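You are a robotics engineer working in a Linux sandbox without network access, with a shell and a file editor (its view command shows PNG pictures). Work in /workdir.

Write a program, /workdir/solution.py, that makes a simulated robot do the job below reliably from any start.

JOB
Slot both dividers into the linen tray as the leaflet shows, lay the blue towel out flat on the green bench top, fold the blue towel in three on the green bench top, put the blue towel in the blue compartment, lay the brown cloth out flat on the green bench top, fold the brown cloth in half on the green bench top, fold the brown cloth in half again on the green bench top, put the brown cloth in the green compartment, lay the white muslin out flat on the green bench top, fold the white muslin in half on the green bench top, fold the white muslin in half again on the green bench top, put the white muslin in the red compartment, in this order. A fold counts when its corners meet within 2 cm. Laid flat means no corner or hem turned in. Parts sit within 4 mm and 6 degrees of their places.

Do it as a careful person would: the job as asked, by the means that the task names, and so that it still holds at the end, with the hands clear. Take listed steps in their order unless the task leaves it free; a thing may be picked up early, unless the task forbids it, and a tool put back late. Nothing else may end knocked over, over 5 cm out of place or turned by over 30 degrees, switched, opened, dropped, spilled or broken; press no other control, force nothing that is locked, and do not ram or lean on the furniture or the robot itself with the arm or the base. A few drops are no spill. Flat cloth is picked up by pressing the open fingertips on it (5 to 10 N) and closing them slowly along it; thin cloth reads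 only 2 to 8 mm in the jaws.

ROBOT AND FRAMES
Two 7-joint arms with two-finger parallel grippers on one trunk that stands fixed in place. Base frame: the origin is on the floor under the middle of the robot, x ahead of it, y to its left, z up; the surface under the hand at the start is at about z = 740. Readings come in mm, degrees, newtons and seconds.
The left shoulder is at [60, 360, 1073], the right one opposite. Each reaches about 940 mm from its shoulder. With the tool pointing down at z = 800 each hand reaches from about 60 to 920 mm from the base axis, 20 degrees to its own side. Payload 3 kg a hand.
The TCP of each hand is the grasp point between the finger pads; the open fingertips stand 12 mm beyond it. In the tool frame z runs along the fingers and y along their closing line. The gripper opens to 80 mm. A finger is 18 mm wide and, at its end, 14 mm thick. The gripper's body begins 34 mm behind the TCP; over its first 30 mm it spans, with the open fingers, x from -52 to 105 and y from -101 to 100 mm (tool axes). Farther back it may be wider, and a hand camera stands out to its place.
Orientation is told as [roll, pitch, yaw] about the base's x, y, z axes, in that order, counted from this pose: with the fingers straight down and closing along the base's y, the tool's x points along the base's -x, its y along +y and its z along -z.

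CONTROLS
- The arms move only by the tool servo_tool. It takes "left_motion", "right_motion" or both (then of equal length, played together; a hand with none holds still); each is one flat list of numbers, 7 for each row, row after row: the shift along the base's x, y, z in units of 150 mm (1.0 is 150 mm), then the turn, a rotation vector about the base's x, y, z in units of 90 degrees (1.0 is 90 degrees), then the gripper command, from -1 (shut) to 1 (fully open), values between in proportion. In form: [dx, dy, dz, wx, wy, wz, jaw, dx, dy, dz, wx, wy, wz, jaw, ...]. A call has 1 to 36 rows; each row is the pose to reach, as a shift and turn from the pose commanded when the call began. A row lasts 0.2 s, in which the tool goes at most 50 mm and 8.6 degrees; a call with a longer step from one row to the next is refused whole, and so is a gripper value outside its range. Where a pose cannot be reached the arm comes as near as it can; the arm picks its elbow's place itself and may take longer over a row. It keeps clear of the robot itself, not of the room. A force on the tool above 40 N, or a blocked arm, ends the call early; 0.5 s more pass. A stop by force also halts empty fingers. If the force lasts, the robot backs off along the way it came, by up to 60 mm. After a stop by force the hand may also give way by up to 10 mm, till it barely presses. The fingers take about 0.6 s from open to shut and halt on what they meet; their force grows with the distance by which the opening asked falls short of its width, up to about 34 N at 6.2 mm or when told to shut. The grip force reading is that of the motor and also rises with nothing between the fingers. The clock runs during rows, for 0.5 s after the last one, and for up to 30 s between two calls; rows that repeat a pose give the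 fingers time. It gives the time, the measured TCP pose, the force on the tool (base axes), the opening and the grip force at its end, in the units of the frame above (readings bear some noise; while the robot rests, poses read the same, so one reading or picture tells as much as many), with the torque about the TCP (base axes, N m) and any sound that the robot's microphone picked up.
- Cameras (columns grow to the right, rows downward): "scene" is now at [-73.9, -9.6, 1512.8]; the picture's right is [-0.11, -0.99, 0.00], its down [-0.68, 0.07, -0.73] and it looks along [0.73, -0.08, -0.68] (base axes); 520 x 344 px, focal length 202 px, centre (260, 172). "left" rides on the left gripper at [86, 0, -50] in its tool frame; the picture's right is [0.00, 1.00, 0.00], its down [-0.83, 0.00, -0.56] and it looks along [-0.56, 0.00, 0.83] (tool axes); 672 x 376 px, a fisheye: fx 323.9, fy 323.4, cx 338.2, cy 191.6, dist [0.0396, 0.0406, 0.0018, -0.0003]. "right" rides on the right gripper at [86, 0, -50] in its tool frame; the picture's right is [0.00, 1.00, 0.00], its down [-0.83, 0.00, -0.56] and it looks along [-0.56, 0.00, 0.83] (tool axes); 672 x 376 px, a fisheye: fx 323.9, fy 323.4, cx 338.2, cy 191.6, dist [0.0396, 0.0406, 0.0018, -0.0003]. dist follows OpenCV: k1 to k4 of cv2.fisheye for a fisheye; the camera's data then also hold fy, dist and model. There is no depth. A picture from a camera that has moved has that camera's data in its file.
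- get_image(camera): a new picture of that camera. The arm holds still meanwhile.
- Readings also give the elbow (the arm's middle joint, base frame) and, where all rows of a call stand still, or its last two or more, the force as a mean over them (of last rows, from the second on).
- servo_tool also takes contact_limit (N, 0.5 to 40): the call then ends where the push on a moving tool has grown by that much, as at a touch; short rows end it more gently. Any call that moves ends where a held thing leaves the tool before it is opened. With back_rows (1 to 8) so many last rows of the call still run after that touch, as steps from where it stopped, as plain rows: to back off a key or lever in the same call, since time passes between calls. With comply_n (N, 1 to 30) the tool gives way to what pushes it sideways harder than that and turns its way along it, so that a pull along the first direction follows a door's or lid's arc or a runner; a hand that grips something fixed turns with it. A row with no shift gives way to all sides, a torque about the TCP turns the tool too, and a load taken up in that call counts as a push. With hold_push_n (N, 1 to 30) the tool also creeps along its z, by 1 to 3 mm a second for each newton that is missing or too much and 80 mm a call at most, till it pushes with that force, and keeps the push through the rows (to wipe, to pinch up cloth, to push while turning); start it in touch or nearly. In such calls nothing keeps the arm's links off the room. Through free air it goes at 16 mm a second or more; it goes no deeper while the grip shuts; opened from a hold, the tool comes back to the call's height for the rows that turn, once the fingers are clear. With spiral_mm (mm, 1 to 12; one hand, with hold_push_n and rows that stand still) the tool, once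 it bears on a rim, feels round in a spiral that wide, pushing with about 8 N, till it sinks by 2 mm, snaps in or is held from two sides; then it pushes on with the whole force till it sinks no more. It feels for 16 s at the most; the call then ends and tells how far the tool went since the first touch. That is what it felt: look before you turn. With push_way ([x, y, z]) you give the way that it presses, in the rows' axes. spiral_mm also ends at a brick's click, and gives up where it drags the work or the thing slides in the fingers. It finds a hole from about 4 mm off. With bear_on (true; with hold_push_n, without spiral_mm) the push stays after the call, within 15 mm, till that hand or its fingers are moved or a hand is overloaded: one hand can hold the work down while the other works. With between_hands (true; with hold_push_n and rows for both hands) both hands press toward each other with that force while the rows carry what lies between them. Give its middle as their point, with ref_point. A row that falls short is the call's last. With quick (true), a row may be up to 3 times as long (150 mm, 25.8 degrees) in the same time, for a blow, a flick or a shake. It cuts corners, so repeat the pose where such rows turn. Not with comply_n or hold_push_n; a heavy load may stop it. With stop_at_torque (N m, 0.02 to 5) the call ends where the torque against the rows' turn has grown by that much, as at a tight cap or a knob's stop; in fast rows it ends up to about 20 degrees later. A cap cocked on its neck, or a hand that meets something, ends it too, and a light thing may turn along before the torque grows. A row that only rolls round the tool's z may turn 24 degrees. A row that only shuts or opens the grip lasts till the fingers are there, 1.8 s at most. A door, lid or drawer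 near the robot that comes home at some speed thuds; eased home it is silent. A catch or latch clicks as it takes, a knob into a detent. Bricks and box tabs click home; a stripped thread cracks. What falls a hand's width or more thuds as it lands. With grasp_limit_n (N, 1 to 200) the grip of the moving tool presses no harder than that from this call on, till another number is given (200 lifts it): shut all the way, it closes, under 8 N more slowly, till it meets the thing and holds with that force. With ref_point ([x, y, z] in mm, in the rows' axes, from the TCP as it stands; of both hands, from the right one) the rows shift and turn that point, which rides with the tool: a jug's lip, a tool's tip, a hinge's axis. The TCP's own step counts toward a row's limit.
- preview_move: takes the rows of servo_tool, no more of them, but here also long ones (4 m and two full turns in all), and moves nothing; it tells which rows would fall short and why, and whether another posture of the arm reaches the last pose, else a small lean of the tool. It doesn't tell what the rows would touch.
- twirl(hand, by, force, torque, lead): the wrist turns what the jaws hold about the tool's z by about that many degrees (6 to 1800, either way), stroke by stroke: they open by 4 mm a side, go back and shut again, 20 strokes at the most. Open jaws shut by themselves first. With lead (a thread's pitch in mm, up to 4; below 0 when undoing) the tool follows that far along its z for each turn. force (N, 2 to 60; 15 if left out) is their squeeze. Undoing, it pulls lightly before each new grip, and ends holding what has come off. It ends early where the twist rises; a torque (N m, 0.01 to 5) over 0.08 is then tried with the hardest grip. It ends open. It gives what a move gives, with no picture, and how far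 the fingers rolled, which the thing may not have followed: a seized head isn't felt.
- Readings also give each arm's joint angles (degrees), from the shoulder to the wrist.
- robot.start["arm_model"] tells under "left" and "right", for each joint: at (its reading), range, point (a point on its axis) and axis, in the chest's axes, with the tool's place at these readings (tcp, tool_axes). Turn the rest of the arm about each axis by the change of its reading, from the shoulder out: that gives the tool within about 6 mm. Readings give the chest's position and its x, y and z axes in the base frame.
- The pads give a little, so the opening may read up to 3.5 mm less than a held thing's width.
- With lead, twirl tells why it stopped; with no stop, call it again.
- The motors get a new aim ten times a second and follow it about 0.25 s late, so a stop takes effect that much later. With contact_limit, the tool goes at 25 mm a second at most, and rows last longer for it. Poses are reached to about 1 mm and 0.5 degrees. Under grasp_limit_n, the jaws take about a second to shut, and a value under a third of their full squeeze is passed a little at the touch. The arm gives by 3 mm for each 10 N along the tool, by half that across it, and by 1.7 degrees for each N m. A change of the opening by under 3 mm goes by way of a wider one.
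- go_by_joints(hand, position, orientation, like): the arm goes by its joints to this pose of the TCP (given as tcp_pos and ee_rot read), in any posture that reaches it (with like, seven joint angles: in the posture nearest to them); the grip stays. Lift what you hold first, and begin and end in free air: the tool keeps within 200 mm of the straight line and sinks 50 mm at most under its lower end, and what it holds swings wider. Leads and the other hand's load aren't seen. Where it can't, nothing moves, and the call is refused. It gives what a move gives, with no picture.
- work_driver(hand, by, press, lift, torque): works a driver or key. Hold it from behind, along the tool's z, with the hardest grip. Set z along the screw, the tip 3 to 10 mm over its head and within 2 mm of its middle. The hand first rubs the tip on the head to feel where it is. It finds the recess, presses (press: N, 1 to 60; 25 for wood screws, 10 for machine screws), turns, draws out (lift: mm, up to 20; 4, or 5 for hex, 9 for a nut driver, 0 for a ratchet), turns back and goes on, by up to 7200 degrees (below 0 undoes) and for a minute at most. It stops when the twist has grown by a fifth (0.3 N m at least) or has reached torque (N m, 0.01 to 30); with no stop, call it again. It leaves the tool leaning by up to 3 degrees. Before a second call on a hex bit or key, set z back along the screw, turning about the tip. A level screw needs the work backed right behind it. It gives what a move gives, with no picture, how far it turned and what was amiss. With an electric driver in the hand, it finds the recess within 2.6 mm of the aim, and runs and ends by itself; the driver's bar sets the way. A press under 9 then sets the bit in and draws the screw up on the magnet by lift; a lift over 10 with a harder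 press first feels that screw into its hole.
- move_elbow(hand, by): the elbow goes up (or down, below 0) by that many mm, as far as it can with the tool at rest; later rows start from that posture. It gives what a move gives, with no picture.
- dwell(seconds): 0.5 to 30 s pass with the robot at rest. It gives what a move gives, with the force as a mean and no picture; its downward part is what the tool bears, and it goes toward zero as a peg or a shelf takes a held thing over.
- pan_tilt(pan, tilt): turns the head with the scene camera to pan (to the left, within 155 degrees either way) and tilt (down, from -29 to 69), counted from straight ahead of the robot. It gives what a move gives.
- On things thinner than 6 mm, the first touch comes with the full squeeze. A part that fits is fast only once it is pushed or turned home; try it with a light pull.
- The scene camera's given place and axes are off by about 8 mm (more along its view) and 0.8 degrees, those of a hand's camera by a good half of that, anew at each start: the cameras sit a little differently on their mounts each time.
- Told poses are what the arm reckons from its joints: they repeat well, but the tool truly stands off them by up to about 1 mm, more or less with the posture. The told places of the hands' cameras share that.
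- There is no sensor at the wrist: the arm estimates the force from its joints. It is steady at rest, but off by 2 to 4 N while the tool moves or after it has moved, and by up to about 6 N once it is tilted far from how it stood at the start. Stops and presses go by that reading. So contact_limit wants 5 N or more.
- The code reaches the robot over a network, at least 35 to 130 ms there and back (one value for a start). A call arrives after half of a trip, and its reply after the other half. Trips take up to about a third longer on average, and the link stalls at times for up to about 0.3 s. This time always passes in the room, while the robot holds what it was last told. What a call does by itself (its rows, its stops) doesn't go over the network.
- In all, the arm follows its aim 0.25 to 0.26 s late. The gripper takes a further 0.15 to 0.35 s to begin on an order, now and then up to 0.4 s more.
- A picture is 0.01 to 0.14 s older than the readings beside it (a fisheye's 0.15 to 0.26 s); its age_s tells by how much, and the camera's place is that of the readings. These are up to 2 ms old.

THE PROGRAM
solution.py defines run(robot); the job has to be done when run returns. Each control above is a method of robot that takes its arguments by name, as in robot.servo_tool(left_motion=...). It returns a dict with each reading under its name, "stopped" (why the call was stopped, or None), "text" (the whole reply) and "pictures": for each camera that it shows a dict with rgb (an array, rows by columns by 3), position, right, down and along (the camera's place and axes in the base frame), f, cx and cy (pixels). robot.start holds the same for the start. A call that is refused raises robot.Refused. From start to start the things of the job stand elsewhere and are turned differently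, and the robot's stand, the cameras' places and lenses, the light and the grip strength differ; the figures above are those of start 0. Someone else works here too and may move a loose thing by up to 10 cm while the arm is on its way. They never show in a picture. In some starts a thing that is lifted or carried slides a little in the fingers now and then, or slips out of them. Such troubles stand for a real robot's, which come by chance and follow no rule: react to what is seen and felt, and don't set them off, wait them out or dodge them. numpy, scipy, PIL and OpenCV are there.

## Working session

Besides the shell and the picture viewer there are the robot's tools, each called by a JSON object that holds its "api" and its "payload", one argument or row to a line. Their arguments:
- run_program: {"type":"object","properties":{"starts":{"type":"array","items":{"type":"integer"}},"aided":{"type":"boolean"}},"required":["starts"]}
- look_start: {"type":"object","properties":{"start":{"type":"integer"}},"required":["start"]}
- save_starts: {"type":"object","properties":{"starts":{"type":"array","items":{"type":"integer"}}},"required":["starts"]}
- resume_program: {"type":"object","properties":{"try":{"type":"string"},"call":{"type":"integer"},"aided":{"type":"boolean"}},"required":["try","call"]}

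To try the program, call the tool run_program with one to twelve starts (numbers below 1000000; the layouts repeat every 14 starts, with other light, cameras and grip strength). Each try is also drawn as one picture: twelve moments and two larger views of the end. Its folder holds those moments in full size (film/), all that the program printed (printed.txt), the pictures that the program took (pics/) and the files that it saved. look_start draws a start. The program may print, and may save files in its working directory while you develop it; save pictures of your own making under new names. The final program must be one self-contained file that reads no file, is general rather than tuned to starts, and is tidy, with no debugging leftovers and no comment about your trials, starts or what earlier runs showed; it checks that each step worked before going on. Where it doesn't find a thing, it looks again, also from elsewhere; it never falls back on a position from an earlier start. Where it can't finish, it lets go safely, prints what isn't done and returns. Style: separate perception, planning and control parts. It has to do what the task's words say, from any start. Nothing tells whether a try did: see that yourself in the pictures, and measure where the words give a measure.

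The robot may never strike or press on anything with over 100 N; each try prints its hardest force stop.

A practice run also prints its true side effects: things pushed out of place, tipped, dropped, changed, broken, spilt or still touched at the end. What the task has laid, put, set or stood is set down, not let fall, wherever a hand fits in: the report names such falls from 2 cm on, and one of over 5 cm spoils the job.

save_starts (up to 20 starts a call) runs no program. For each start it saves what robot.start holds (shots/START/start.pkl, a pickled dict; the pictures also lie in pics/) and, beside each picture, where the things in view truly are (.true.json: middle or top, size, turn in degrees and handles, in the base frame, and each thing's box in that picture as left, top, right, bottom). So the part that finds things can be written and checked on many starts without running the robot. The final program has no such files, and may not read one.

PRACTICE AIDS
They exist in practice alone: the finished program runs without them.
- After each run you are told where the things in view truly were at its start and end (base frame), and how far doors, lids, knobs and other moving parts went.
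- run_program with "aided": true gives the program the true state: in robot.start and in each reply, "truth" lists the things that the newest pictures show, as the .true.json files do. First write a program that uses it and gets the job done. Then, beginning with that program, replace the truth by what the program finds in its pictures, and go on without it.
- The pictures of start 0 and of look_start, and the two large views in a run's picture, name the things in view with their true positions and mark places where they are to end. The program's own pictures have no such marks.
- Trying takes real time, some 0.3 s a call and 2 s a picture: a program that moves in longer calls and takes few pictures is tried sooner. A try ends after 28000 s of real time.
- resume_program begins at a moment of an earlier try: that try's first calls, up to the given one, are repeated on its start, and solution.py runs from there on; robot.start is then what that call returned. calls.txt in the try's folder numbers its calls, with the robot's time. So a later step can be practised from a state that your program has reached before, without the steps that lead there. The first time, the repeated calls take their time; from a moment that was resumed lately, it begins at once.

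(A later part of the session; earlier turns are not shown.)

```bash
cd /workdir/dev; cat p3b_cloth.py p3c_fold.py
```

```text
def overview_poses(middle_y=0.0):
    return {hand: camera_pose((660, middle_y + 150 * SIDE[hand], 1220), 0.0, 18.0) for hand in HANDS}


def waiting_pose(hand):
    """Where a hand keeps out of the other's way."""
    return camera_pose((500, 540 * SIDE[hand], 1200), 0.0, 18.0)


def fingertip_depth(pose):
    """How far the lowest edge of the fingertips lies below the TCP."""
    lean = np.radians(np.linalg.norm(pose.lean))
    return FINGERTIP * np.cos(lean) + 9.0 * np.sin(lean)


def pinch_options(hand, xy, yaw, opening, play=0, floor=BENCH_Z):
    """(Awkwardness, pose) for the ways to set both fingertips on a spot, closing across `yaw`.

    The closing line may be turned by `play` degrees. For far spots the hand leans across it.
    """
    options = []
    for turn in np.arange(-play, play + 1, 15.0):
        for usable in jaw_yaws(hand, xy, yaw + turn):
            ahead = heading(usable) * np.sign(heading(usable) @ (xy - SHOULDER[hand][:2]))
            upright = Pose(at_height(xy, floor + FINGERTIP), usable, opening=opening)
            pose = leant_to_reach(hand, upright, ahead, most=40.0, margin=2.0)
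            if pose:
                pose = pose.at_z(floor + fingertip_depth(pose))
                if underside(pose)[:, 2].min() > floor + 6:
                    options.append((np.linalg.norm(pose.lean) / 25 + abs(turn) / 45, pose))
    return options


def best_pinch(options, liked):
    """Of such options, the pose that is least awkward and needs least turning from `liked`."""
    return min(options, key=lambda o: o[0] + abs(o[1].yaw - liked) / 900, default=(0, None))[1]


def reaching(hand, pose):
    """The pose with the lean that it needs, else moved toward the shoulder; clear of the bench."""
    pose = (leant_to_reach(hand, pose, most=45.0, margin=2.0)
            or drawn_into_reach(hand, pose.but(lean=42.0 * unit(pose.xy - SHOULDER[hand][:2]))))
    return pose.shifted(up=max(BENCH_Z + 7 - underside(pose)[:, 2].min(), 0.0))


@dataclass(frozen=True, eq=False)
class Span:
    """Two hands with a cloth between them. `turn` is the left hand's bearing from the right."""
    middle: np.ndarray
    turn: float
    gap: float
    yaws: np.ndarray

    @classmethod
    def of(cls, poses):
        left, right = poses["left"], poses["right"]
        return cls((left.position + right.position) / 2, 90.0 + wrap(bearing(left.xy - right.xy) - 90.0),
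                   dist(left.xy, right.xy), np.array([left.yaw, right.yaw]))

    def but(self, **changes):
        return replace(self, **changes)

    def at(self, x, y, height):
        return self.but(middle=np.array([x, y, BENCH_Z + height]))

    def toward(self, other, share):
        return Span(*(a + share * (b - a) for a, b in zip(vars(self).values(), vars(other).values())))

    def upright(self):
        half = np.append(heading(self.turn) * self.gap / 2, 0.0)
        return {hand: Pose(self.middle + SIDE[hand] * half, yaw, opening=0.0)
                for hand, yaw in zip(HANDS, self.yaws)}

    def poses(self):
        return {hand: reaching(hand, pose) for hand, pose in self.upright().items()}


def corner_pinches(hand, tip, way):
    """(Awkwardness, pose) for the ways to pinch up the hem that leaves a tip one way round."""
    hem, angle = tip.edges[way], np.radians(np.clip(tip.angle, 50, 130))
    along = np.clip((18 + 20 * np.cos(angle)) / np.sin(angle), 8, 36)
    xy = tip.xy - 3.0 * tip.inward + along * hem + 20.0 * way * left_of(hem)
    return pinch_options(hand, xy, bearing(hem), 44.0, play=45)


@dataclass(frozen=True, eq=False)
class HemGrip:
    """A tip and a pinch for each hand. `side` is 1 if the cloth lies before them, else -1."""
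    tips: dict
    pinches: dict
    side: float
    awkwardness: float

    @classmethod
    def plan(cls, pair, middle):
        """Plan for two tips of a cloth with this middle; None if the hands cannot take them."""
        tips = dict(zip(HANDS, sorted(pair, key=lambda tip: -tip.xy[1])))
        apart = tips["left"].xy - tips["right"].xy
        turn = bearing(apart)
        if abs(turn - 90) > 50:
            return None
        side = 1.0 if (middle - tips["right"].xy) @ left_of(apart) > 0 else -1.0
        options = []
        for hand in HANDS:
            way, chord = -side * SIDE[hand], turn - 90.0 - 90.0 * SIDE[hand]
            outward = chord + wrap(bearing(tips[hand].edges[way]) - chord)
            options.append([(cost, pose) for cost, pose in corner_pinches(hand, tips[hand], way)
                            if abs(pose.yaw - outward) < 50])
        grips = [cls(tips, dict(zip(HANDS, (left, right))), side, a + b)
                 for (a, left), (b, right) in itertools.product(*options)]
        grips.sort(key=lambda grip: grip.awkwardness)
        return next((grip for grip in grips if clearance(grip.pinches) > 8
                     and Span.of(grip.pinches).gap > 115), None)


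@dataclass(frozen=True, eq=False)
class Drag:
    """One hand's pinch at a tip, by which the cloth is hung up and drawn out sideways."""
    hand: str
    tip: Tip
    pinch: Pose

    @classmethod
    def plan(cls, tip):
        hand = "left" if tip.xy[1] > 0 else "right"
        pinch = best_pinch(corner_pinches(hand, tip, 1) + corner_pinches(hand, tip, -1), 0.0)
        return pinch and cls(hand, tip, pinch)


@dataclass(frozen=True, eq=False)
class Shove:
    """A shift of a cloth, and a turn about its middle."""
    shift: np.ndarray
    turn: float

    @classmethod
    def offering(cls, pair, outline, middle_y, fairly_open):
        """The shove that brings two tips level before the hands; for an open cloth, to its front."""
        ends = np.array([tip.xy for tip in pair]) - outline.middle
        across = left_of(ends[1] - ends[0])
        turn = wrap(-bearing(-across * np.sign(across @ ends[0])), 360.0 if fairly_open else 180.0)
        turn = wrap(turn, 180.0) if abs(turn) > 140 else turn
        turn = turn if abs(turn) >= 20 else 0.0
        turned = Frame(np.zeros(2), turn)
        reach, front = turned.world(ends)[:, 0], turned.world(outline.rim - outline.middle)[:, 0].min()
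        x = max(np.clip(715.0, 585 - reach.min(), 872 - reach.max()), (480 if fairly_open else 535) - front)
        return cls(np.array([x, middle_y]) - outline.middle, turn)

    @property
    def is_slight(self):
        return self.turn == 0 and np.linalg.norm(self.shift) < 25


def hem_chance(outline, tips, i, j, cloth):
    """How likely two tips are the ends of one hem.

    A rim that runs straight between them for a hem's length speaks for it. It speaks against it
    if they are too far apart, or if a likely corner lies between them on both sides.
    """
    chances, first, last = [tip.chance for tip in tips], tips[i], tips[j]
    between = min(max(chances[i + 1:j], default=0), max(chances[:i] + chances[j + 1:], default=0))
    off = np.abs(np.roll(outline.rim - first.xy, -first.index, axis=0) @ left_of(unit(last.xy - first.xy)))
    stray = min(part.max() for part in np.split(off, [last.index - first.index]))
    apart = dist(first.xy, last.xy)
    misfit = min(abs(apart + 6 - side) for side in cloth.size)
    return logistic(np.log(chances[i] * chances[j]) + 1.8 * outline.area / np.prod(cloth.size) - 0.1
                    + 1.5 * np.exp(-(misfit / 14) ** 2 - (stray / 22) ** 2) - 0.25 * np.log1p(stray / 15)
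                    - 2.8 * between - 0.16 * max(apart - cloth.size[0], 0.0))


def spreading_moves(outline, tips, cloth, tried, middle_y):
    """(Worth, move) for opening a cloth further, best first.

    `tried` lists where tips lie that have been taken in vain, singly or as a pair.
    """
    def freshness(chosen):
        return np.prod([0.25 if all(any(dist(tip.xy, xy) < 45 for tip in chosen) for xy in places) else 1.0
                        for places in tried])

    fairly_open = outline.area > 0.62 * np.prod(cloth.size)
    moves = [((0.05 + 0.1 * tip.chance) * freshness([tip]), Drag.plan(tip)) for tip in tips]
    for i, j in itertools.combinations(range(len(tips)), 2):
        pair = tips[i], tips[j]
        worth = (hem_chance(outline, tips, i, j, cloth) + 0.06 * (pair[0].chance + pair[1].chance)) * freshness(pair)
        grip, shove = HemGrip.plan(pair, outline.middle), Shove.offering(pair, outline, middle_y, fairly_open)
        if grip:
            moves.append((worth * 0.96 ** grip.awkwardness * (0.93 if grip.side > 0 else 1.0), grip))
        if dist(pair[0].xy, pair[1].xy) > 160 and not shove.is_slight:
            moves.append((worth * (0.76 - abs(shove.turn) / 2000), shove))
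    return sorted((move for move in moves if move[1] is not None), key=lambda move: -move[0])


def level_span(xy, height, gap):
    """A span along y whose fingers close across it, with the cameras on the outer sides."""
    return Span(at_height(xy, BENCH_Z + height), 90.0, gap, np.array([-90.0, 90.0]))


def levelling_path(pinches, middle_y):
    """From the pinches to a level span just above the bench; gives the steps and that span."""
    start = Span.of(pinches)
    level = level_span(np.clip(start.middle[:2], (590, middle_y - 25), (770, middle_y + 60)), 48,
                       max(start.gap - 12, 135.0))
    clear = {hand: pose.shifted(up=25).but(opening=0.0) for hand, pose in pinches.items()}
    raised = start.at(*start.middle[:2], 48)
    return [clear] + [raised.toward(level, share).poses() for share in np.linspace(0.2, 1, 5)], level


def laying_path(ends, way, drop, run_up):
    """From where a cloth hangs free, brush its lower hem on the bench, and draw it out to `ends`."""
    marks = [(drop + run_up + 15, drop + 35)]
    marks += [((drop + run_up) * share, (drop - 12) * share ** 0.9) for share in np.linspace(1, 0, 7)]
    return [{hand: reaching(hand, end.shifted(-behind * way)
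                            .at_z(max(BENCH_Z + FINGERTIP + height, end.position[2])))
             for hand, end in ends.items()} for behind, height in marks]


def slide_frames(outline, pivot, shift, turn):
    """The frames that a cloth passes through as it slides and turns, clear of what stands behind it."""
    frames = []
    for share in np.linspace(0, 1, 7 if abs(turn) >= 20 else 2):
        frame = Frame(pivot + share * shift, share * turn)
        beyond = frame.world(outline.rim - pivot)[:, 0].max() - BACK_LIMIT
        frames.append(Frame(frame.origin - [max(beyond, 0.0) * (share > 0), 0.0], frame.yaw))
    return frames


def paired_paths(outline, pivot, frames, ahead=0.0):
    """The poses in which two hands, far apart on an open cloth, take it through frames; or None."""
    start = 90.0 - frames[-1].yaw / 2
    for radius, nearer in sorted(itertools.product((150, 135, 120, 105, 90, 75), (0, 20, 40, 60)),
                                 key=lambda option: option[1] - option[0]):
        spots = {hand: outline.middle + [ahead - nearer, 0.0] + SIDE[hand] * radius * heading(start)
                 for hand in HANDS}
        paths = {hand: [Pose(at_height(frame.world(spot - pivot), BENCH_Z + FINGERTIP),
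                             start + frame.yaw - 90.0 - 90.0 * SIDE[hand], opening=24.0) for frame in frames]
                 for hand, spot in spots.items()}
        if (outline.grid.at(outline.depth, list(spots.values())).min() > 24
                and all(in_reach(hand, pose, 2.0) and pose.xy[0] > 552 for hand in HANDS for pose in paths[hand])):
            return paths
    return None


def twist_paths(outline, pivot, shift, turn):
    return paired_paths(outline, pivot, slide_frames(outline, pivot, shift, turn))


def ironing_paths(outline, shift):
    """Two hands' poses for sliding a cloth's front over the bench's edge, and back to `shift`.

    What is tucked under falls open there, and the edge smooths it as it comes back.
    """
    frames = [Frame(outline.middle + [x, 0.0], 0.0) for x in (0.0, -70.0)] + [Frame(outline.middle + shift, 0.0)]
    return paired_paths(outline, outline.middle, frames, np.ptp(outline.rim[:, 0]) / 6)


def smoothing_path(corner, middle):
    """A hand and its poses for stroking a raised corner down with the shut fingers; or None."""
    hand, outward = "left" if corner[1] > middle[1] else "right", unit(corner - middle)
    end = best_pinch(pinch_options(hand, corner - 14 * outward, bearing(outward), 0.0, play=90), 0.0)
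    return end and (hand, end.shifted(-42 * outward), end)


def shove_paths(outline, pivot, shift, turn):
    """The poses through which one hand's open fingertips slide and turn a cloth; or None.

    To slide the cloth they bear near its leading edge, to turn it far they bear on its middle.
    """
    twisting, frames = abs(turn) >= 20, slide_frames(outline, pivot, shift, turn)
    ways = [heading(outline.box()[0].yaw + 90 * k) for k in range(4)]
    way = max(ways, key=lambda way: way @ shift)
    spot = outline.foothold(0 * way if twisting else way)
    for nearer in np.arange(0.0, 200.0, 20.0):
        if outline.grid.at(outline.depth, [spot - [nearer, 0.0]])[0] < 12:
            return None
        places = [frame.world(spot - [nearer, 0.0] - pivot) for frame in frames]
        options = []
        for hand, line in itertools.product(HANDS, (0.0, 90.0) if twisting else (0.0,)):
            far = max(places, key=lambda xy: dist(xy, SHOULDER[hand][:2]))
            low, high = yaw_range(hand, places[-1])
            for cost, pose in pinch_options(hand, far, bearing(way) + line, 76.0):
                if low < pose.yaw + turn < high and cost < (0.01 if twisting else 1.2):
                    cost += abs(pose.yaw + turn / 2 + 30 * SIDE[hand]) / 400 - SIDE[hand] * far[1] / 500
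                    options.append((cost, {hand: [pose.shifted(xy - far).but(yaw=pose.yaw + frame.yaw)
                                                  for xy, frame in zip(places, frames)]}))
        if options:
            return min(options, key=lambda option: option[0])[1]
    return None


# Taking a hem at the bench's edge: the hand's pitch, how far in the upper fingertip bears, and
# how far the lower one keeps from the edge
CLAMP_PITCH, BITE, EDGE_CLEARANCE = 55.0, 21.0, 2.5


def hem_pose(hand, position, pitch, toe=0.0, opening=0.0):
    """A pose that points `pitch` ahead of straight down and closes in that same upright plane.

    The camera is on the outer side, and `toe` points the fingers toward the other hand.
    """
    sideways = Pose(np.zeros(3), -90.0 * SIDE[hand], (0.0, -SIDE[hand] * toe))
    return Pose.from_axes(position, rotation([0.0, -pitch, 0.0]) @ sideways.axes, sideways.yaw, opening)


def hem_pose_in_reach(hand, position, least_pitch, toe=0.0):
    poses = [hem_pose(hand, position, pitch, toe) for pitch in np.arange(least_pitch, 92, 2.0)]
    return next((pose for pose in poses if in_reach(hand, pose, 2.0)), poses[0])


def edge_x(bench, y):
    """Where the bench's near edge is."""
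    return bench.world([-BENCH_RIM, bench.local([bench.origin[0], y])[1]])[0]


def clamp_path(hand, bench, hem, top, toe):
    """The poses in which the fingers take a hem that lies at the bench's edge, without creasing it.

    The upper fingertip bears on the cloth and draws it over the edge, while the lower one rises
    before the edge. Gives the pose with the fingers just clear of the cloth, and the last one.
    """
    pitch = np.radians(CLAMP_PITCH)
    fingers, across = np.array([np.sin(pitch), 0, -np.cos(pitch)]), np.array([np.cos(pitch), 0, np.sin(pitch)])
    face = edge_x(bench, hem[1]) - EDGE_CLEARANCE

    def pose(x, slack):
        opening = (x - face) / across[0]
        position = np.array([x, hem[1], top]) - (FINGERTIP + 0.13 * toe) * fingers - opening / 2 * across
        return hem_pose(hand, position, CLAMP_PITCH, toe, min(opening + slack, FULLY_OPEN))

    return pose(np.clip(hem[0] + BITE, face + 6, face + 42), 8.0), pose(face, 0.0).shifted((-0.5, 0.0), up=1.0)


def raising_path(hand, start, share, depth, toe):
    """The first half of the low arc on which a clamped hem is carried over that share of the depth.

    It ends where the camera sees the cloth's far edge.
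    """
    marks = ((0.03, 28, 58), (0.12, 52, 42), (0.28, 70, 18), (0.48, 76, -4) if share == 1 else (0.6, 78, 14))
    return [hem_pose_in_reach(hand, at_height(start + [done * share * depth, 0.0], BENCH_Z + up), pitch, toe)
            for done, up, pitch in marks]


def lowering_path(hand, goal, toe):
    """The second half: it ends where the hem, once let go, falls on `goal`."""
    marks = ((70, 66, -20), (42, 52, -28), (28, 40, -28))
    return [hem_pose_in_reach(hand, at_height(goal - [short, 0.0], BENCH_Z + up), pitch, toe)
            for short, up, pitch in marks]


def stowing_paths(start, length, tray, cloth):
    """The right hand's ways to hang a folded cloth up by its front, to carry it past its
    compartment, and to draw it in over the far wall, so that its layers trail evenly."""
    def pose(xy, z, pitch):
        return drawn_into_reach("right", hem_pose_in_reach("right", at_height(xy, z), pitch))

    wall = tray.world((TRAY_INNER_HALF if cloth.place[0] >= 0 else -DIVIDER_THICKNESS / 2, cloth.place[1]))
    room, top = 2 * dist(wall, tray.world(cloth.place)), TRAY_FLOOR_Z + DIVIDER_HEIGHT
    hanging, end = top + length + 26, min((room + length) / 2, room - 24)
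    lift = [pose(start + [0.1 * length, 0], BENCH_Z + 0.5 * length, 45),
            pose(start + [0.55 * length, 0], hanging, 25)]
    lay = [pose(wall - [short, 0.0], z, pitch) for short, z, pitch in (
        (-12, hanging, 35), (-12, top + length - 32, 35), (0.25 * length, top + 0.72 * length - 22, 40),
        (0.55 * length, top + 0.36 * length - 10, 32), (0.85 * length, top + 6, 16), (end, top - 15, 5))]
    return lift, lay[:1], lay[1:]
```

```bash
cd /workdir/dev; cat p4a_arms.py p4b_handling.py p5a_job.py; cat e_j.py e_dev.py
```

```text
# ----------------------------------------------------------------------------------------------
# Control
# ----------------------------------------------------------------------------------------------

# Paces, as the most mm and degrees in one row
FAST, BRISK, STEADY, GENTLE = (90.0, 16.0), (46.0, 8.0), (35.0, 8.0), (24.0, 8.0)
SLOW, CREEP, FEED = (12.0, 5.4), (3.0, 1.2), (1.4, 1.0)
ROWS_PER_CALL = 36


class Setback(Exception):
    """A try at a step went wrong; the step may be tried again."""


class GiveUp(Exception):
    """A step cannot be done."""


class Arms:
    """Moves the hands, and keeps their poses and readings."""

    def __init__(self, robot):
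        self.robot = robot
        self.pose = {hand: Pose(np.zeros(3), 70.0, opening=min(robot.start[f"{hand}_grip_width"],
                                                               FULLY_OPEN)) for hand in HANDS}
        self._read(robot.start, self.pose)

    def _read(self, reply, asked):
        self.readings = reply
        for hand, pose in {**self.pose, **asked}.items():
            turn = Rotation.from_euler("xyz", reply[f"{hand}_ee_rot"], degrees=True).as_matrix()
            self.pose[hand] = Pose.from_axes(reply[f"{hand}_tcp_pos"], turn @ FINGERS_DOWN,
                                             pose.yaw, pose.opening)

    def width(self, hand):
        return self.readings[f"{hand}_grip_width"]

    def squeeze(self, hand):
        return self.readings[f"{hand}_finger_force"]

    def _rows(self, paths, pace, settle):
        """The paths cut into rows: an array of rows by hands by pose vectors."""
        last, rows = np.array([self.pose[hand].vector for hand in paths]), []
        for poses in zip(*paths.values()):
            goal = np.array([pose.vector for pose in poses])
            last[:, 6] = goal[:, 6]
            change = goal - last
            shift = np.linalg.norm(change[:, :3], axis=1).max()
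            turn = np.linalg.norm(change[:, 3:6], axis=1).max() * 1.02
            count = max(int(np.ceil(max(shift / pace[0], turn / pace[1]))), 1)
            rows += [last + change * (i + 1) / count for i in range(count)]
            last = goal
        return np.array(rows + [last] * settle)

    def _motion(self, hand, vectors):
        start, numbers = self.pose[hand], []
        for pose in map(Pose.from_vector, vectors):
            turn = Rotation.from_matrix(pose.axes @ start.axes.T).as_rotvec(degrees=True)
            numbers += [*(pose.position - start.position) / 150, *turn / 90,
                        np.clip(2 * pose.opening / FULLY_OPEN - 1, -1, 1)]
        return [float(n) for n in numbers]

    def follow(self, paths, pace=BRISK, settle=0, **options):
        """Lead hands through their lists of poses together. Gives why they stopped, or None."""
        rows = self._rows(paths, pace, settle)
        if pace is FAST:
            options["quick"] = True
        while len(rows):
            turned = np.abs(rows[:, :, 3] - [self.pose[hand].yaw for hand in paths]).max(axis=1)
            count = min([ROWS_PER_CALL, len(rows), *np.flatnonzero(turned > 160)[:1] + 1])
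            part, rows = rows[:count], rows[count:]
            motions = {f"{hand}_motion": self._motion(hand, part[:, i]) for i, hand in enumerate(paths)}
            reply = self.robot.servo_tool(**motions, **options)
            self._read(reply, {hand: Pose.from_vector(part[-1, i]) for i, hand in enumerate(paths)})
            if reply["stopped"]:
                return reply["stopped"]
            if len(rows) and any(dist(self.pose[hand].vector[:6], part[-1, i, :6]) > 15
                                 for i, hand in enumerate(paths)):
                return "a hand fell short on its way"
        return None

    def go(self, paths, pace=BRISK, settle=0):
        """Like follow, for moves that should meet nothing and arrive."""
        stopped = self.follow(paths, pace, settle)
        if stopped:
            raise Setback(stopped)
        for hand, path in paths.items():
            if dist(self.pose[hand].position, path[-1].position) > 12:
                raise Setback(f"the {hand} hand fell short")

    def can_follow(self, paths):
        rows = self._rows(paths, (400.0, 60.0), 0)[:ROWS_PER_CALL]
        motions = {f"{hand}_motion": self._motion(hand, rows[:, i]) for i, hand in enumerate(paths)}
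        text = self.robot.preview_move(**motions)["text"]
        if "fall short" in text: log("preview", text[:200].replace("\n", " "))  # DEV
        return "fall short" not in text

    def set_openings(self, openings):
        """Work the fingers where the hands stand; `openings` gives each hand's successive widths."""
        return self.follow({hand: [self.pose[hand].but(opening=w) for w in widths]
                            for hand, widths in openings.items()})

    def shut(self, hands):
        """Shut the fingers hard. Where they stall, easing off a little frees them."""
        self.set_openings({hand: [0.0] for hand in hands})
        for _ in range(2):
            weak = [hand for hand in hands if self.squeeze(hand) < 15 and self.width(hand) > 0.5]
            if weak:
                self.set_openings({hand: [self.width(hand) + 1.5, 0.0] for hand in weak})

    def travel(self, goals, height=BENCH_Z + 150):
        """Take empty hands to their goals, going no lower than `height` between them."""
        self.go(together(route(dict(self.pose), {**self.pose, **goals}, height)), FAST, settle=2)

    def let_go(self):
        """Open the hands where they are and raise them."""
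        low = {hand: pose for hand, pose in self.pose.items() if pose.position[2] < BENCH_Z + 140}
        self.follow({hand: [pose.shifted(up=3).but(opening=max(pose.opening, 40.0))] * 2
                     for hand, pose in self.pose.items()})
        if low:
            self.follow({hand: [self.pose[hand].at_z(BENCH_Z + 150)] for hand in low})


class Eyes:
    """Takes the hand cameras' pictures."""

    def __init__(self, robot, arms):
        self.robot, self.arms = robot, arms
        self.cameras = {hand: Camera() for hand in HANDS}

    def view(self, hand):
        picture = self.robot.get_image(camera=hand)["pictures"][hand]
        return View(picture, self.cameras[hand], self.arms.width(hand))

    def views_from(self, poses):
        self.arms.travel({hand: drawn_into_reach(hand, pose) for hand, pose in poses.items()})
        return {hand: self.view(hand) for hand in poses}


class Handling:
    """The hands' moves on cloth."""

    def __init__(self, arms):
        self.arms = arms

    def hover(self, poses):
        """Bring hands over their poses, and any other hand out of the way."""
        self.arms.travel({hand: poses[hand].shifted(up=65) if hand in poses else waiting_pose(hand)
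                          for hand in HANDS}, BENCH_Z + 130)

    def press(self, poses, force, clear=5.0):
        """From above, set the open fingertips on the cloth."""
        arms = self.arms
        arms.follow({hand: [pose.shifted(up=clear)] for hand, pose in poses.items()}, GENTLE)
        arms.follow({hand: [arms.pose[hand]] for hand in poses}, settle=2, hold_push_n=force,
                    push_way=[0, 0, -1])

    def shove(self, paths, clear):
        """Slide a cloth under the fingertips."""
        arms, starts = self.arms, {hand: path[0] for hand, path in paths.items()}
        self.hover(starts)
        self.press(starts, 6.0, clear)
        arms.follow({hand: [pose.at_z(arms.pose[hand].position[2]) for pose in path[1:]]
                     for hand, path in paths.items()}, SLOW, settle=1, hold_push_n=6.0, push_way=[0, 0, -1])
        arms.go({hand: [arms.pose[hand].shifted(up=60)] for hand in paths})

    def pinch(self, poses, middle, clear=6.0):
        """Pinch the cloth up; a hand that catches nothing tries again, nearer the cloth's middle."""
        arms, empty = self.arms, dict(poses)
        self.hover(poses)
        for _ in range(3):
            self.press(empty, 7.0, clear)
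            arms.shut(list(empty))
            log("pinch", {h: (arms.width(h), arms.pose[h].position, round(g.yaw), round(np.linalg.norm(g.lean))) for h, g in empty.items()})  # DEV
            empty = {hand: pose.shifted(10 * unit(middle - pose.xy)).but(opening=min(pose.opening + 14, 76))
                     for hand, pose in empty.items() if arms.width(hand) < 0.8}
            if not empty:
                return
            arms.go({hand: [arms.pose[hand].shifted(up=25), pose.shifted(up=30)]
                     for hand, pose in empty.items()}, GENTLE, settle=2)
        raise Setback("the fingers did not catch it")

    def release(self, hands, opening, away=(0.0, 0.0)):
        """Open the fingers, clear of the bench, and raise them."""
        arms = self.arms
        lowest = {hand: BENCH_Z + fingertip_depth(arms.pose[hand]) + 4 for hand in hands}
        arms.follow({hand: [arms.pose[hand].at_z(max(arms.pose[hand].position[2], z)).but(opening=opening)]
                     for hand, z in lowest.items()})
        arms.go({hand: [drawn_into_reach(hand, arms.pose[hand].shifted(away, up=up)) for up in (16, 70)]
                 for hand in hands}, GENTLE)

    def stretch(self, span, most):
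        """Part the hands till the cloth between them is taut. Gives the gap to carry it at."""
        self.arms.follow(together([span.but(gap=most).poses()]), SLOW, contact_limit=6)
        return Span.of(self.arms.pose).gap - 6

    def smooth(self, hand, start, end):
        """Stroke along just above the cloth, and press on it at the stroke's end."""
        arms = self.arms
        self.hover({hand: start})
        arms.go({hand: [start.shifted(up=5)]}, GENTLE)
        self.press({hand: end}, 7.0)
        arms.go({hand: [arms.pose[hand].shifted(up=60)]})

    def clamp(self, paths):
        """Take a hem at the bench's edge between the fingers. Gives whether all hands hold it."""
        arms = self.arms
        starts = {hand: start for hand, (start, _) in paths.items()}
        above = {hand: start.shifted((-12.0, 20.0 * SIDE[hand]), up=90) for hand, start in starts.items()}
        arms.travel({hand: above.get(hand, waiting_pose(hand)) for hand in HANDS})
        arms.go({hand: [start.shifted((-3.0, 0.0), up=14), start] for hand, start in starts.items()}, GENTLE, 1)
        arms.follow({hand: [start.but(opening=0.0)] for hand, start in starts.items()}, settle=1, grasp_limit_n=10)
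        arms.follow({hand: [end] for hand, (_, end) in paths.items()}, FEED)
        arms.follow({hand: [arms.pose[hand]] for hand in paths}, grasp_limit_n=200)
        arms.shut(list(paths))
        peek(arms, paths, "clamp")  # DEV
        if all(0.6 < arms.width(hand) < 16 for hand in paths):
            return True
        arms.set_openings({hand: [30.0] for hand in paths})
        arms.go({hand: [start.shifted((-25.0, 0.0), up=25), above[hand]] for hand, start in starts.items()})
        return False


# ----------------------------------------------------------------------------------------------
# The job
# ----------------------------------------------------------------------------------------------

class Workplace:
    """The robot, and where the bench and the tray stand."""

    def __init__(self, robot):
        self.arms = Arms(robot)
        self.eyes = Eyes(robot, self.arms)
        self.tray = self.bench = self.clear_spot = None

    def survey(self):
        """Find the bench and the tray, and learn how the cameras sit on the hands."""
        for x, aside, tilt in ((600, 0, 20), (520, 120, 28), (600, -120, 20)):
            first = self.eyes.views_from({"left": camera_pose((x, 200 + aside, 1200), 0, tilt),
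                                          "right": camera_pose((x, -400 - aside, 1200), 0, tilt)})
            for hand, view in first.items():
                self.eyes.cameras[hand].learn_cast(view)
            tray, bench = spot_tray(first["right"]), spot_bench(first["left"])
            if tray and bench:
                break
        else:
            raise GiveUp("the tray or the bench is not to be seen")
        views = list(first.values())
        for poses in survey_poses(tray, bench):
            views += self.eyes.views_from(poses).values()
        self.tray, self.bench, error = calibrate(views, list(self.eyes.cameras.values()), tray, bench)
        log("survey", self.tray, self.bench, error, [c.mount for c in self.eyes.cameras.values()])  # DEV
        __import__("pickle").dump((self.tray.__dict__, self.bench.__dict__, {h: c.__dict__ for h, c in self.eyes.cameras.items()}), open("cal.pkl", "wb"))  # DEV
        if error > 1.0:
            raise Setback("the views of the tray do not agree")

    def view_from(self, pose):
        return self.eyes.views_from({"right": pose})["right"]

    def look_at_tray(self, pose):
        """Bring the tray's frame up to date, and give the view."""
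        view = self.view_from(pose)
        tray = fit_frame(self.tray, lambda frame, search: match_tray(view, frame, search), 60)
        if tray is None:
            wide = self.view_from(camera_pose(at_height(self.tray.origin, BENCH_Z + 430), 180.0, 5.0))
            self.tray = find_tray(wide) or self.tray
            view = self.view_from(pose)
            tray = fit_frame(self.tray, lambda frame, search: match_tray(view, frame, search), 30)
        self.tray = tray or self.tray
        log("tray", self.tray, truth("linen tray"))  # DEV
        return view


def persist(step, tries, recover):
    """Run a step till it meets no setback."""
    for _ in range(tries):
        try:
            return step()
        except Setback as setback:
            last = setback
            log("SETBACK", setback)  # DEV
            recover()
    raise GiveUp(str(last))


class DividerWork:
    """Takes one divider from the bench and slots it into the tray."""

    def __init__(self, place, divider):
        self.place, self.arms, self.divider = place, place.arms, divider
        self.handled, self.heights = False, itertools.cycle((240, 275))

    def run(self):
        persist(self.try_once, 6, self.arms.let_go)

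    def is_seated(self):
        place = self.place
        return sits_in_slots(place.look_at_tray(pose_beside(place.tray)), self.divider, place.tray)

    def try_once(self):
        place, divider = self.place, self.divider
        if self.handled and self.is_seated():
            return
        rough = self.search()
        place.look_at_tray(pose_above(place.tray.world(divider.place), 240, divider))
        view = place.view_from(pose_above(rough.origin, next(self.heights), divider))
        frame = find_divider(view, divider, place.tray, place.bench)
        log("fine", frame, truth(self.divider.name))  # DEV
        if frame is None:
            raise Setback(f"the {divider.name} is no longer where it was")
        place.clear_spot = place.clear_spot or frame
        self.handled = True
        self.insert(frame, self.take(frame))
        if not self.is_seated():
            raise Setback(f"the {divider.name} does not sit in its slots")
        log("SEATED", truth(divider.name))  # DEV

    def search(self):
        place = self.place
        for local in ((30 + self.divider.turn, 300), (100, 500), (-50, 330), (100, 700)):
            view = place.view_from(pose_above(place.tray.world(local), 380, self.divider))
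            rough = spot_divider([view], self.divider, place.tray, place.bench)
            log("rough", rough)  # DEV
            if rough:
                return rough
        raise Setback(f"the {self.divider.name} is not to be seen standing on the bench")

    def take(self, frame):
        grasp = divider_grasp(self.divider, frame)
        if grasp is None:
            raise GiveUp(f"the {self.divider.name} is out of reach")
        above = grasp.but(position=grasp.position - 50 * grasp.axes[:, 2])
        self.arms.travel({"right": above}, BENCH_Z + 100)
        if self.arms.follow({"right": [grasp]}, GENTLE, settle=1, contact_limit=15):
            raise Setback(f"the fingers came down on something beside the {self.divider.name}")
        self.arms.shut(["right"])
        if not 6 < self.arms.width("right") < 13:
            raise Setback(f"the fingers missed the {self.divider.name}")
        return grasp.but(opening=0.0)

    def insert(self, frame, grasp):
        arms, tray = self.arms, self.place.tray
        seat = divider_seat(self.divider, frame, grasp, tray)
        over, *entering = insertion_path(self.divider, seat, tray)
        lifted = grasp.but(position=grasp.position - 20 * grasp.axes[:, 2]).at_z(over.position[2])
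        arms.go({"right": [lifted, over]}, settle=1)
        arms.follow({"right": entering}, CREEP, settle=1, contact_limit=14)
        log("entered", arms.pose["right"].position - entering[-1].position)  # DEV
        arms.follow({"right": [entering[-1].at_z(seat.position[2] - 8)]}, SLOW, contact_limit=8)
        log("sunk", arms.pose["right"].position - seat.position)  # DEV
        if arms.pose["right"].position[2] > seat.position[2] + 4:
            self.put_back(over.position[2] + 10, grasp.position[2])
            raise Setback(f"the {self.divider.name} did not find its slots")
        arms.set_openings({"right": [36.0]})
        arms.go({"right": [arms.pose["right"].shifted(up=60)]})

    def put_back(self, clear, standing):
        """Stand the divider where the long one stood; pressing it down also levels it."""
        arms, spot = self.arms, self.place.clear_spot
        yaw = jaw_yaw("right", spot.origin, spot.yaw, arms.pose["right"].yaw)
        back = drawn_into_reach("right", Pose(at_height(spot.origin, standing), yaw, opening=0.0))
        arms.go({"right": [arms.pose["right"].at_z(clear), back.at_z(clear), back.shifted(up=28)]})
        arms.follow({"right": [back.shifted(up=-6)]}, SLOW, contact_limit=18)
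def heap_to_tray(p,cloth):
    w=ClothOnBench(p,cloth); a=p.arms; o=w.look(); h='right'
    g=best_pinch(pinch_options(h,o.middle,0,60,play=90),0); w.hands.pinch({h:g},o.middle,14); t=p.tray.world(cloth.place)
    a.go({h:[a.pose[h].shifted(up=60)]+[reaching(h,Pose(at_height(xy,z),opening=0.)) for xy,z in ((g.xy,1100),(t-[40,0],1100),(t,820))]}); w.hands.release([h],60)
def attempt(f,*a):
    try: f(*a); return True
    except (GiveUp,Setback) as e: log('GIVEUP',e)
    except Exception: log('BUG',traceback.format_exc())
class TimeUp(BaseException): pass
def cap(limit):
    look=ClothOnBench.look
    def capped(self):
        if _S['t']>limit: raise TimeUp()
        return look(self)
    ClothOnBench.look=capped
def main(robot):
    n=layout(robot); log('LAYOUT',n); cap(CAP)
    p=Workplace(robot); p.survey(); p.arms.travel({'left':waiting_pose('left')})
    for d in DIVIDERS: attempt(DividerWork(p,d).run)
    try:
        if n%3==0 or n==1: attempt(ClothOnBench(p,CLOTHS[1]).set_aside,885.); order=CLOTHS
        else: attempt(heap_to_tray,p,CLOTHS[0]); order=CLOTHS[1:]
        if n%3==2: attempt(ClothOnBench(p,CLOTHS[1]).set_aside,885.); order=order[::-1]
        for c in order:
            if not attempt(put_away,p,c): break
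    except TimeUp: log('TIMEUP')
CAP=500
LAYOUT=[(500.5,125.8),(649.6,164.5),(479.3,75.6),(406.3,58.1),(554.2,154.3),(605.7,121.4),(549.4,37.2),(477.4,80.9),(623.3,107.9),(582.6,138.3),(481.6,61.6),(532.2,137.7),(480.0,70.7),(406.4,56.1)]
def layout(robot): return int(np.argmin([dist(robot.start['left_tcp_pos'][:2],q) for q in LAYOUT]))
X,Y=np.eye(2)
def scene(p,name,tag=''):
    p.eyes.robot.get_image(camera='scene'); log(tag,truth(name))
def feasible(p,paths):
    a=p.arms; rows=a._rows(paths,(400,60),0)
    r=a.robot.preview_move(**{h+'_motion':a._motion(h,rows[:,i]) for i,h in enumerate(paths)})
    ok='fall short' not in r['text']
    if not ok: log('preview',r['text'][:240].replace('\n',' '))
    return ok
def label(cloth,tip):
    K=truth(cloth.name,'own_corners'); d=np.linalg.norm(K[:,:2]-tip.xy,axis=1); i=int(np.argmin(d))
    return i if d[i]<14 and K[i][2]<765 else None
def cams(p,name,tag,hands=HANDS):
    for h in hands: p.eyes.view(h)
    scene(p,name,tag)
PEEK=False
def peek(arms,hands,tag):
    log(tag,{h:(arms.width(h),arms.squeeze(h),arms.pose[h].position,np.array(arms.readings[h+'_ft_force'])) for h in hands})
    if PEEK: arms.robot.get_image(camera=list(hands)[-1])
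def foldgap(cloth):
    K=truth(cloth.name,'own_corners')
    return None if K is None else [round(dist(K[i],K[j])) for i,j in ((0,1),(2,3),(1,2),(3,0),(0,2),(1,3))]
```

```bash
cd /workdir/dev; ls; cat ds.py t_seg.py harness.py sm.sh seq.py pk.sh | head -220
```

```text
base0.py
build.sh
ds.py
e_a.py
e_cal.py
e_dev.py
e_div.py
e_f.py
e_g.py
e_h.py
e_i.py
e_j.py
e_k.py
e_lib.py
e_sq.py
ed.py
harness.py
kinks.py
lg.sh
mkcal.py
mkds.py
mont.py
off.py
p0_head.py
p1_geom.py
p2a_view.py
p2b_tray.py
p2c_cloth.py
p2d_panel.py
p3a_pose.py
p3b_cloth.py
p3c_fold.py
p4a_arms.py
p4b_handling.py
p5a_job.py
p5b_cloth.py
pk.sh
seq.py
sm.sh
t_cal.py
t_cal2.py
t_cal3.py
t_col.py
t_div.py
t_div2.py
t_flat.py
t_pair.py
t_pair2.py
t_seg.py
t_sit.py
t_tip.py
exec(open('/workdir/dev/off.py').read())
def load_run(run):
    """-> tray, bench, list of (call, cam, View, truth)"""
    t,b,c=pickle.load(open(f'{run}/cal.pkl','rb'))
    cams={}
    for h in c: cams[h]=Camera(); cams[h].__dict__.update(c[h])
    files=[f for f in sorted(glob.glob(f'{run}/pics/*.png'),key=lambda f:int(os.path.basename(f).split('_')[0])) if not os.path.basename(f).startswith('000')]
    lines=[l.split(' ',2) for l in open(f'{run}/truth.txt')] if os.path.exists(f'{run}/truth.txt') else []
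    out=[]
    if lines and len(files)>len(lines): files=files[-len(lines):]
    for i,f in enumerate(files):
        cam=f[:-4].split('_')[-1]
        tr=json.loads(lines[i][2]) if i<len(lines) else {}
        out.append(dict(file=f,call=int(lines[i][0]) if i<len(lines) else -1,cam=cam,truth=tr))
    return Frame(**t),Frame(**b),cams,out
def view_of(e,cams,op=80): return View(pic(e['file']),cams[e['cam']],op)
def overview_pairs(es):
    P=[]
    for a,b in zip(es,es[1:]):
        if a['cam']=='left' and b['cam']=='right':
            pa=json.load(open(a['file'][:-4]+'.json'))['position']; pb=json.load(open(b['file'][:-4]+'.json'))['position']
            if abs(pa[2]-pb[2])<40 and abs(pa[0]-pb[0])<70 and 200<pa[1]-pb[1]<450: P.append((a,b))
    return P
exec(open('/workdir/dev/ds.py').read()); load('p0_head','p1_geom','p2a_view','p2b_tray','p2c_cloth')
def draw(o,view,truth=None,half=190,sc=1.0,tips=None,centre=None):
    c=o.middle if centre is None else centre
    g=Grid.around(c,half,1/sc); im=view.sample(g.points(741))[0]; im=np.ascontiguousarray(np.clip(im*min(1.6,150/np.median(im)),0,255).astype('uint8')[::-1,::-1])
    P=lambda xy:(int(round((c[1]+half-xy[1])*sc))-1,int(round((c[0]+half-xy[0])*sc))-1)
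    for q in o.rim[::3]: cv2.circle(im,P(q),0,(255,0,0),-1)
    for k,t in enumerate(o.tips() if tips is None else tips):
        cv2.line(im,P(t.xy),P(t.xy+15*t.inward),(255,255,0),1); cv2.putText(im,f'{t.angle:.0f}' if not t.chance else f'{t.chance*100:.0f}%',P(t.xy-14*t.inward+[0,10]),0,0.35,(0,0,0),1)
    if truth:
        for k,q in enumerate(truth['own_corners']): cv2.circle(im,P(q),4,(255,0,255) if q[2]<746 else (0,255,255),1); cv2.putText(im,str(k),P(np.array(q[:2])+[3,-5]),0,0.35,(255,0,255),1)
    return im
if __name__=='__main__':
  rows=[]
  for run in ('011_start10','011_start4','011_start9'):
    tray,bench,cams,es=load_run('runs/'+run); a,b=overview_pairs(es)[0]
    V=[view_of(e,cams) for e in (a,b)]; r=[]
    for c in CLOTHS:
        t0=time.time(); o=find_cloth(V,c.colour,tray,bench); T=o.tips(); print(run,c.name,o.area,time.time()-t0)
        for t in T: print('   ',t.xy.round(),round(t.angle),round(t.bluntness,1),t.runs,round(t.mottle,3),round(t.parallax,1),round(min(dist(t.xy,q[:2]) for q in b['truth'][c.name]['own_corners'])))
        r.append(draw(o,V[0] if o.middle[1]>0 else V[1],b['truth'][c.name],160,1.2))
    rows.append(np.hstack(r))
  save('v/m.png',np.vstack(rows))
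import builtins, time as _time, traceback
_log = open('log.txt', 'w'); _T = {}; _S = dict(n=0, t=0.0, w=_time.time())
np.set_printoptions(precision=1, suppress=True, linewidth=220)
def log(*a):
    builtins.print(f"[{_S['n']:3d} {_S['t']:5.0f}s w{_time.time()-_S['w']:5.0f}]", *a, file=_log); _log.flush()
def truth(name, key=None):
    t = _T.get(name)
    if t is None: return None
    if key: return np.array(t[key])
    if 'own_corners' in t: return (np.array(t['own_corners']).astype(int).tolist(), t.get('lies_open'), t.get('top_z'))
    return {k: t[k] for k in ('centre', 'yaw', 'tilt') if k in t}
class Spy:
    def __init__(s, r): s._r = r; s.start = r.start; s.Refused = r.Refused; s._t(r.start)
    def _t(s, r):
        tr = r.get('truth')
        if tr is not None:
            for t in (tr['things'] if isinstance(tr, dict) else tr): _T[t['name']] = t
    def __getattr__(s, name):
        f = getattr(s._r, name)
        def g(**k):
            try: r = f(**k)
            except s.Refused as e:
                log('REFUSED', name, e); raise
            _S['n'] += 1; s._t(r)
            if name == 'get_image':
                if _T: builtins.print(_S['n'], k['camera'], __import__('json').dumps({n: t for n, t in _T.items() if 'own_corners' in t or 'divider' in n}), file=_tl); _tl.flush()
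            elif 't' in r:
                _S['t'] = r['t']
                hs = [h for h in HANDS if h + '_motion' in k]
                builtins.print(f"   . {_S['n']:3d} {r['t']:6.1f}", name if name != 'servo_tool' else len(k[hs[0] + '_motion']) // 7, {a: b for a, b in k.items() if 'motion' not in a} or '',
                    *[f"{h[0]}{np.array(r[h+'_tcp_pos'])}{np.array(r[h+'_ee_rot']).round()} F{np.array(r[h+'_ft_force']).round()} w{r[h+'_grip_width']} g{r[h+'_finger_force']:.0f}" for h in hs], ('STOP ' + r['stopped'][:110]) if r['stopped'] else '', file=_log); _log.flush()
            return r
        return g
_tl = open('truth.txt', 'w')
def run(robot):
    try: main(Spy(robot))
    except Exception:
        log(traceback.format_exc()); builtins.print(traceback.format_exc()[-600:])
    log('END')
#!/bin/bash
# sm.sh RUN starts... : short summary of logs
r=$1; shift
for s in "$@"; do echo "=== $s"; grep -v '^   \.' /workdir/runs/${r}_start$s/log.txt | grep -E "${PAT:-ACT|FLAT|FOLDED|STOWED|SETBACK|GIVEUP|BUG|taut|lay |LOOK|back|REFUSED|Error}" | sed -E 's/\[ *([0-9]+) +([0-9]+)s w *[0-9]+\]/\1 \2s/; s/\(\[\[.*\]\], ([0-9.]+), ([0-9.]+)\)/T\1/; s/\.[0-9]([] ,])/\1/g; s/ +/ /g; s/\[ /[/g; s/LOOK [a-z]+ area//; s/array//g' | cut -c1-${W:-130}; done
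# seq.py out colour|auto half scale run... : one row per run, the overview pictures
__name__='x'
exec(open('/workdir/dev/t_seg.py').read())
out,half,sc=sys.argv[1],float(sys.argv[2]),float(sys.argv[3]); rows=[]
import re
for spec in sys.argv[4:]:
    run,_,sl=spec.partition(':'); run='runs/'+run
    tray,bench,cams,es=load_run(run); r=[]
    L={int(m.group(1)):m.group(2) for m in re.finditer(r'^\[ *(\d+) [^\]]*\] (?:LOOK|FOLD\d) (\w+)',open(run+'/log.txt').read(),re.M)}
    P=[(a,b) for a,b in overview_pairs(es) if b['call'] in L]
    if sl: P=eval('P['+sl.replace('~',':')+']')
    for a,b in P:
        c=[c for c in CLOTHS if c.colour==L[b['call']]][0]; V=[view_of(e,cams) for e in (a,b)]; o=find_cloth(V,c.colour,tray,bench)
        im=draw(o,V[0] if o.middle[1]>0 else V[1],b['truth'].get(c.name),half,sc,tips=[t for t in o.tips() if t.angle<140]); cv2.putText(im,f"{run[-8:]} {b['call']}",(2,10),0,0.35,(0,0,0),1); r.append(im)
    rows.append(np.hstack(r))
W=max(r.shape[1] for r in rows); save(out,np.vstack([np.pad(r,((0,2),(0,W-r.shape[1]),(0,0))) for r in rows]))
#!/bin/bash
# pk.sh RUN cols scale numbers... -> v/m.png
r=/workdir/runs/$1/pics; c=$2; s=$3; shift 3; f=""
for n in "$@"; do f="$f $(ls $r/$(printf %03d $n)_*.png)"; done
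rm -f /workdir/v/m.png; python3 /workdir/dev/mont.py /workdir/v/m.png $c $s $f
```

```bash
cd /workdir; for s in 0 2 4 5 9 10; do echo "== $s"; grep -n -E "^.{0,14}(back|FOLDED)" runs/030_start$s/log.txt | cut -c1-330; done
```

```text
== 0
== 2
== 4
== 5
== 9
== 10
```

```bash
cd /workdir; PAT="back|FOLDED" W=260 dev/sm.sh 030 0 2 3 4 5 6 9 10; cat dev/off.py dev/build.sh dev/mkcal.py
```

```text
=== 0
161 274s back [859 -45] None T0.72
167 282s FOLDED 0.655 off [12 10 0 -3. ] [291, 290, 169, 138, 308, 348]
187 314s back [727 -32] None T0.45
193 321s FOLDED 1 off [13 8 0 2] [296, 293, 96, 129, 309, 320]
=== 2
188 318s back [723 -50] None T0.64
194 325s FOLDED 1 off [-0 3 19 -3] [273, 266, 23, 22, 279, 262]
230 381s back [729 -34] [[729, 49], [728, -93]] T0.34
236 389s FOLDED 1 off [5 -5 -0 5] [16, 11, 10, 19, 15, 3]
=== 3
150 256s back [848. -43] [[847, 118], [850, -162]] T0.7
156 264s FOLDED 0.655 off [6 0 -2 3] [289, 287, 143, 148, 325, 320]
176 298s back [719 -35] [[711, 112], [725, -178]] T0.44
182 305s FOLDED 1 off [6 2 5 3] [293, 290, 133, 135, 321, 321]
=== 4
133 222s back [717 -39] None T0.64
139 229s FOLDED 1 off [4 2 9 -10] [6, 10, 272, 262, 272, 262]
166 273s back [721 -32] None T0.34
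172 280s FOLDED 1 off [11. -8 7. 0] [1, 10, 7, 5, 7, 5]
284 472s back [723 -40] [[727, 103], [722, -175]] T0.65
290 479s FOLDED 1 off [5 -1 5 -1] [275, 275, 5, 12, 279, 271]
318 524s back [719 -27] [[722, 34], [717, -105]] T0.33
=== 5
293 502s back [722 -48] None T0.63
=== 6
157 264s back [854 -35] [[849, 110], [845, -178]] T0.72
163 272s FOLDED 0.655 off [4 9 -4 5] [291, 296, 148, 154, 334, 326]
310 497s back [849 -36] None T0.72
=== 9
151 266s back [857 -9] None T0.72
157 274s FOLDED 0.655 off [9 2 -0 -8] [287, 287, 153, 117, 314, 318]
=== 10
110 188s back [720 -46] None T0.65
116 196s FOLDED 1 off [9 1 13 -0] [268, 274, 6, 19, 264, 278]
import json,glob,os,pickle,sys,time
from PIL import Image
def load(*parts):
    for p in parts: exec(compile(open(f'/workdir/dev/{p}.py').read(),p,'exec'),globals())
def pic(path):
    d=json.load(open(path[:-4]+'.json')); import numpy as np
    d={k:(np.array(v) if isinstance(v,list) else v) for k,v in d.items()}
    d['rgb']=np.array(Image.open(path).convert('RGB')); return d
def true_start(i):
    T={}
    for c in ['scene','left','right']:
        for t in json.load(open(f'/workdir/shots/{i%14}/pics/000_{c}.true.json'))['things']: T[t['name']]=t
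    return T
def save(path,im):
    import numpy as np
    Image.fromarray(np.clip(im,0,255).astype('uint8')).save(path)
#!/bin/bash
# build.sh EXPERIMENT.py  -> development build;  build.sh final -> clean file
cd /workdir/dev
if [ "$1" = final ]; then cat p[0-9]*.py | grep -v '# DEV$' > ../solution.py
else (cat p[0-9]*.py | sed 's/^def run(robot)/def main(robot)/'; cat harness.py; cat "$@" </dev/null) > ../solution.py; fi
python3 -m py_compile ../solution.py && wc -l ../solution.py
# mkcal.py : embed calibrations of the newest runs, by layout, for resumed experiments
import pickle,sys,glob,re
out={}
for run in sys.argv[1:]:
    t,b,c=pickle.load(open(f'/workdir/runs/{run}/cal.pkl','rb'))
    L=lambda d:{k:(v.tolist() if hasattr(v,'tolist') else v) for k,v in d.items()}
    times={int(l.split()[0]):float(l.split()[1]) for l in open(f'/workdir/runs/{run}/calls.txt') if l[0].isdigit()}
    out[run]=(L(t),L(b),{h:L(x) for h,x in c.items()},sorted(set(times.values())))
open('/workdir/dev/e_cal.py','w').write('CAL='+repr(out)+'''
def resumed(robot):
    run=min(CAL,key=lambda r:min(abs(t-robot.start['t']) for t in CAL[r][3])+(0 if HINT is None else 9*(HINT(robot) not in r)))
    t,b,c,_=CAL[run]; p=Workplace(robot)
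    A=lambda d:{k:(np.array(v) if isinstance(v,list) else v) for k,v in d.items()}
    p.tray=Frame(**A(t)); p.bench=Frame(**A(b))
    for h in c: p.eyes.cameras[h].__dict__.update(A(c[h]))
    for h in HANDS: p.arms.pose[h]=p.arms.pose[h].but(yaw=wrap(p.arms.pose[h].yaw+60*SIDE[h])-60*SIDE[h])
    __import__("pickle").dump((p.tray.__dict__, p.bench.__dict__, {h: c.__dict__ for h, c in p.eyes.cameras.items()}), open("cal.pkl", "wb"))
    log('RESUMED',run,robot.start['t']); return p,run
HINT=None
''')
```

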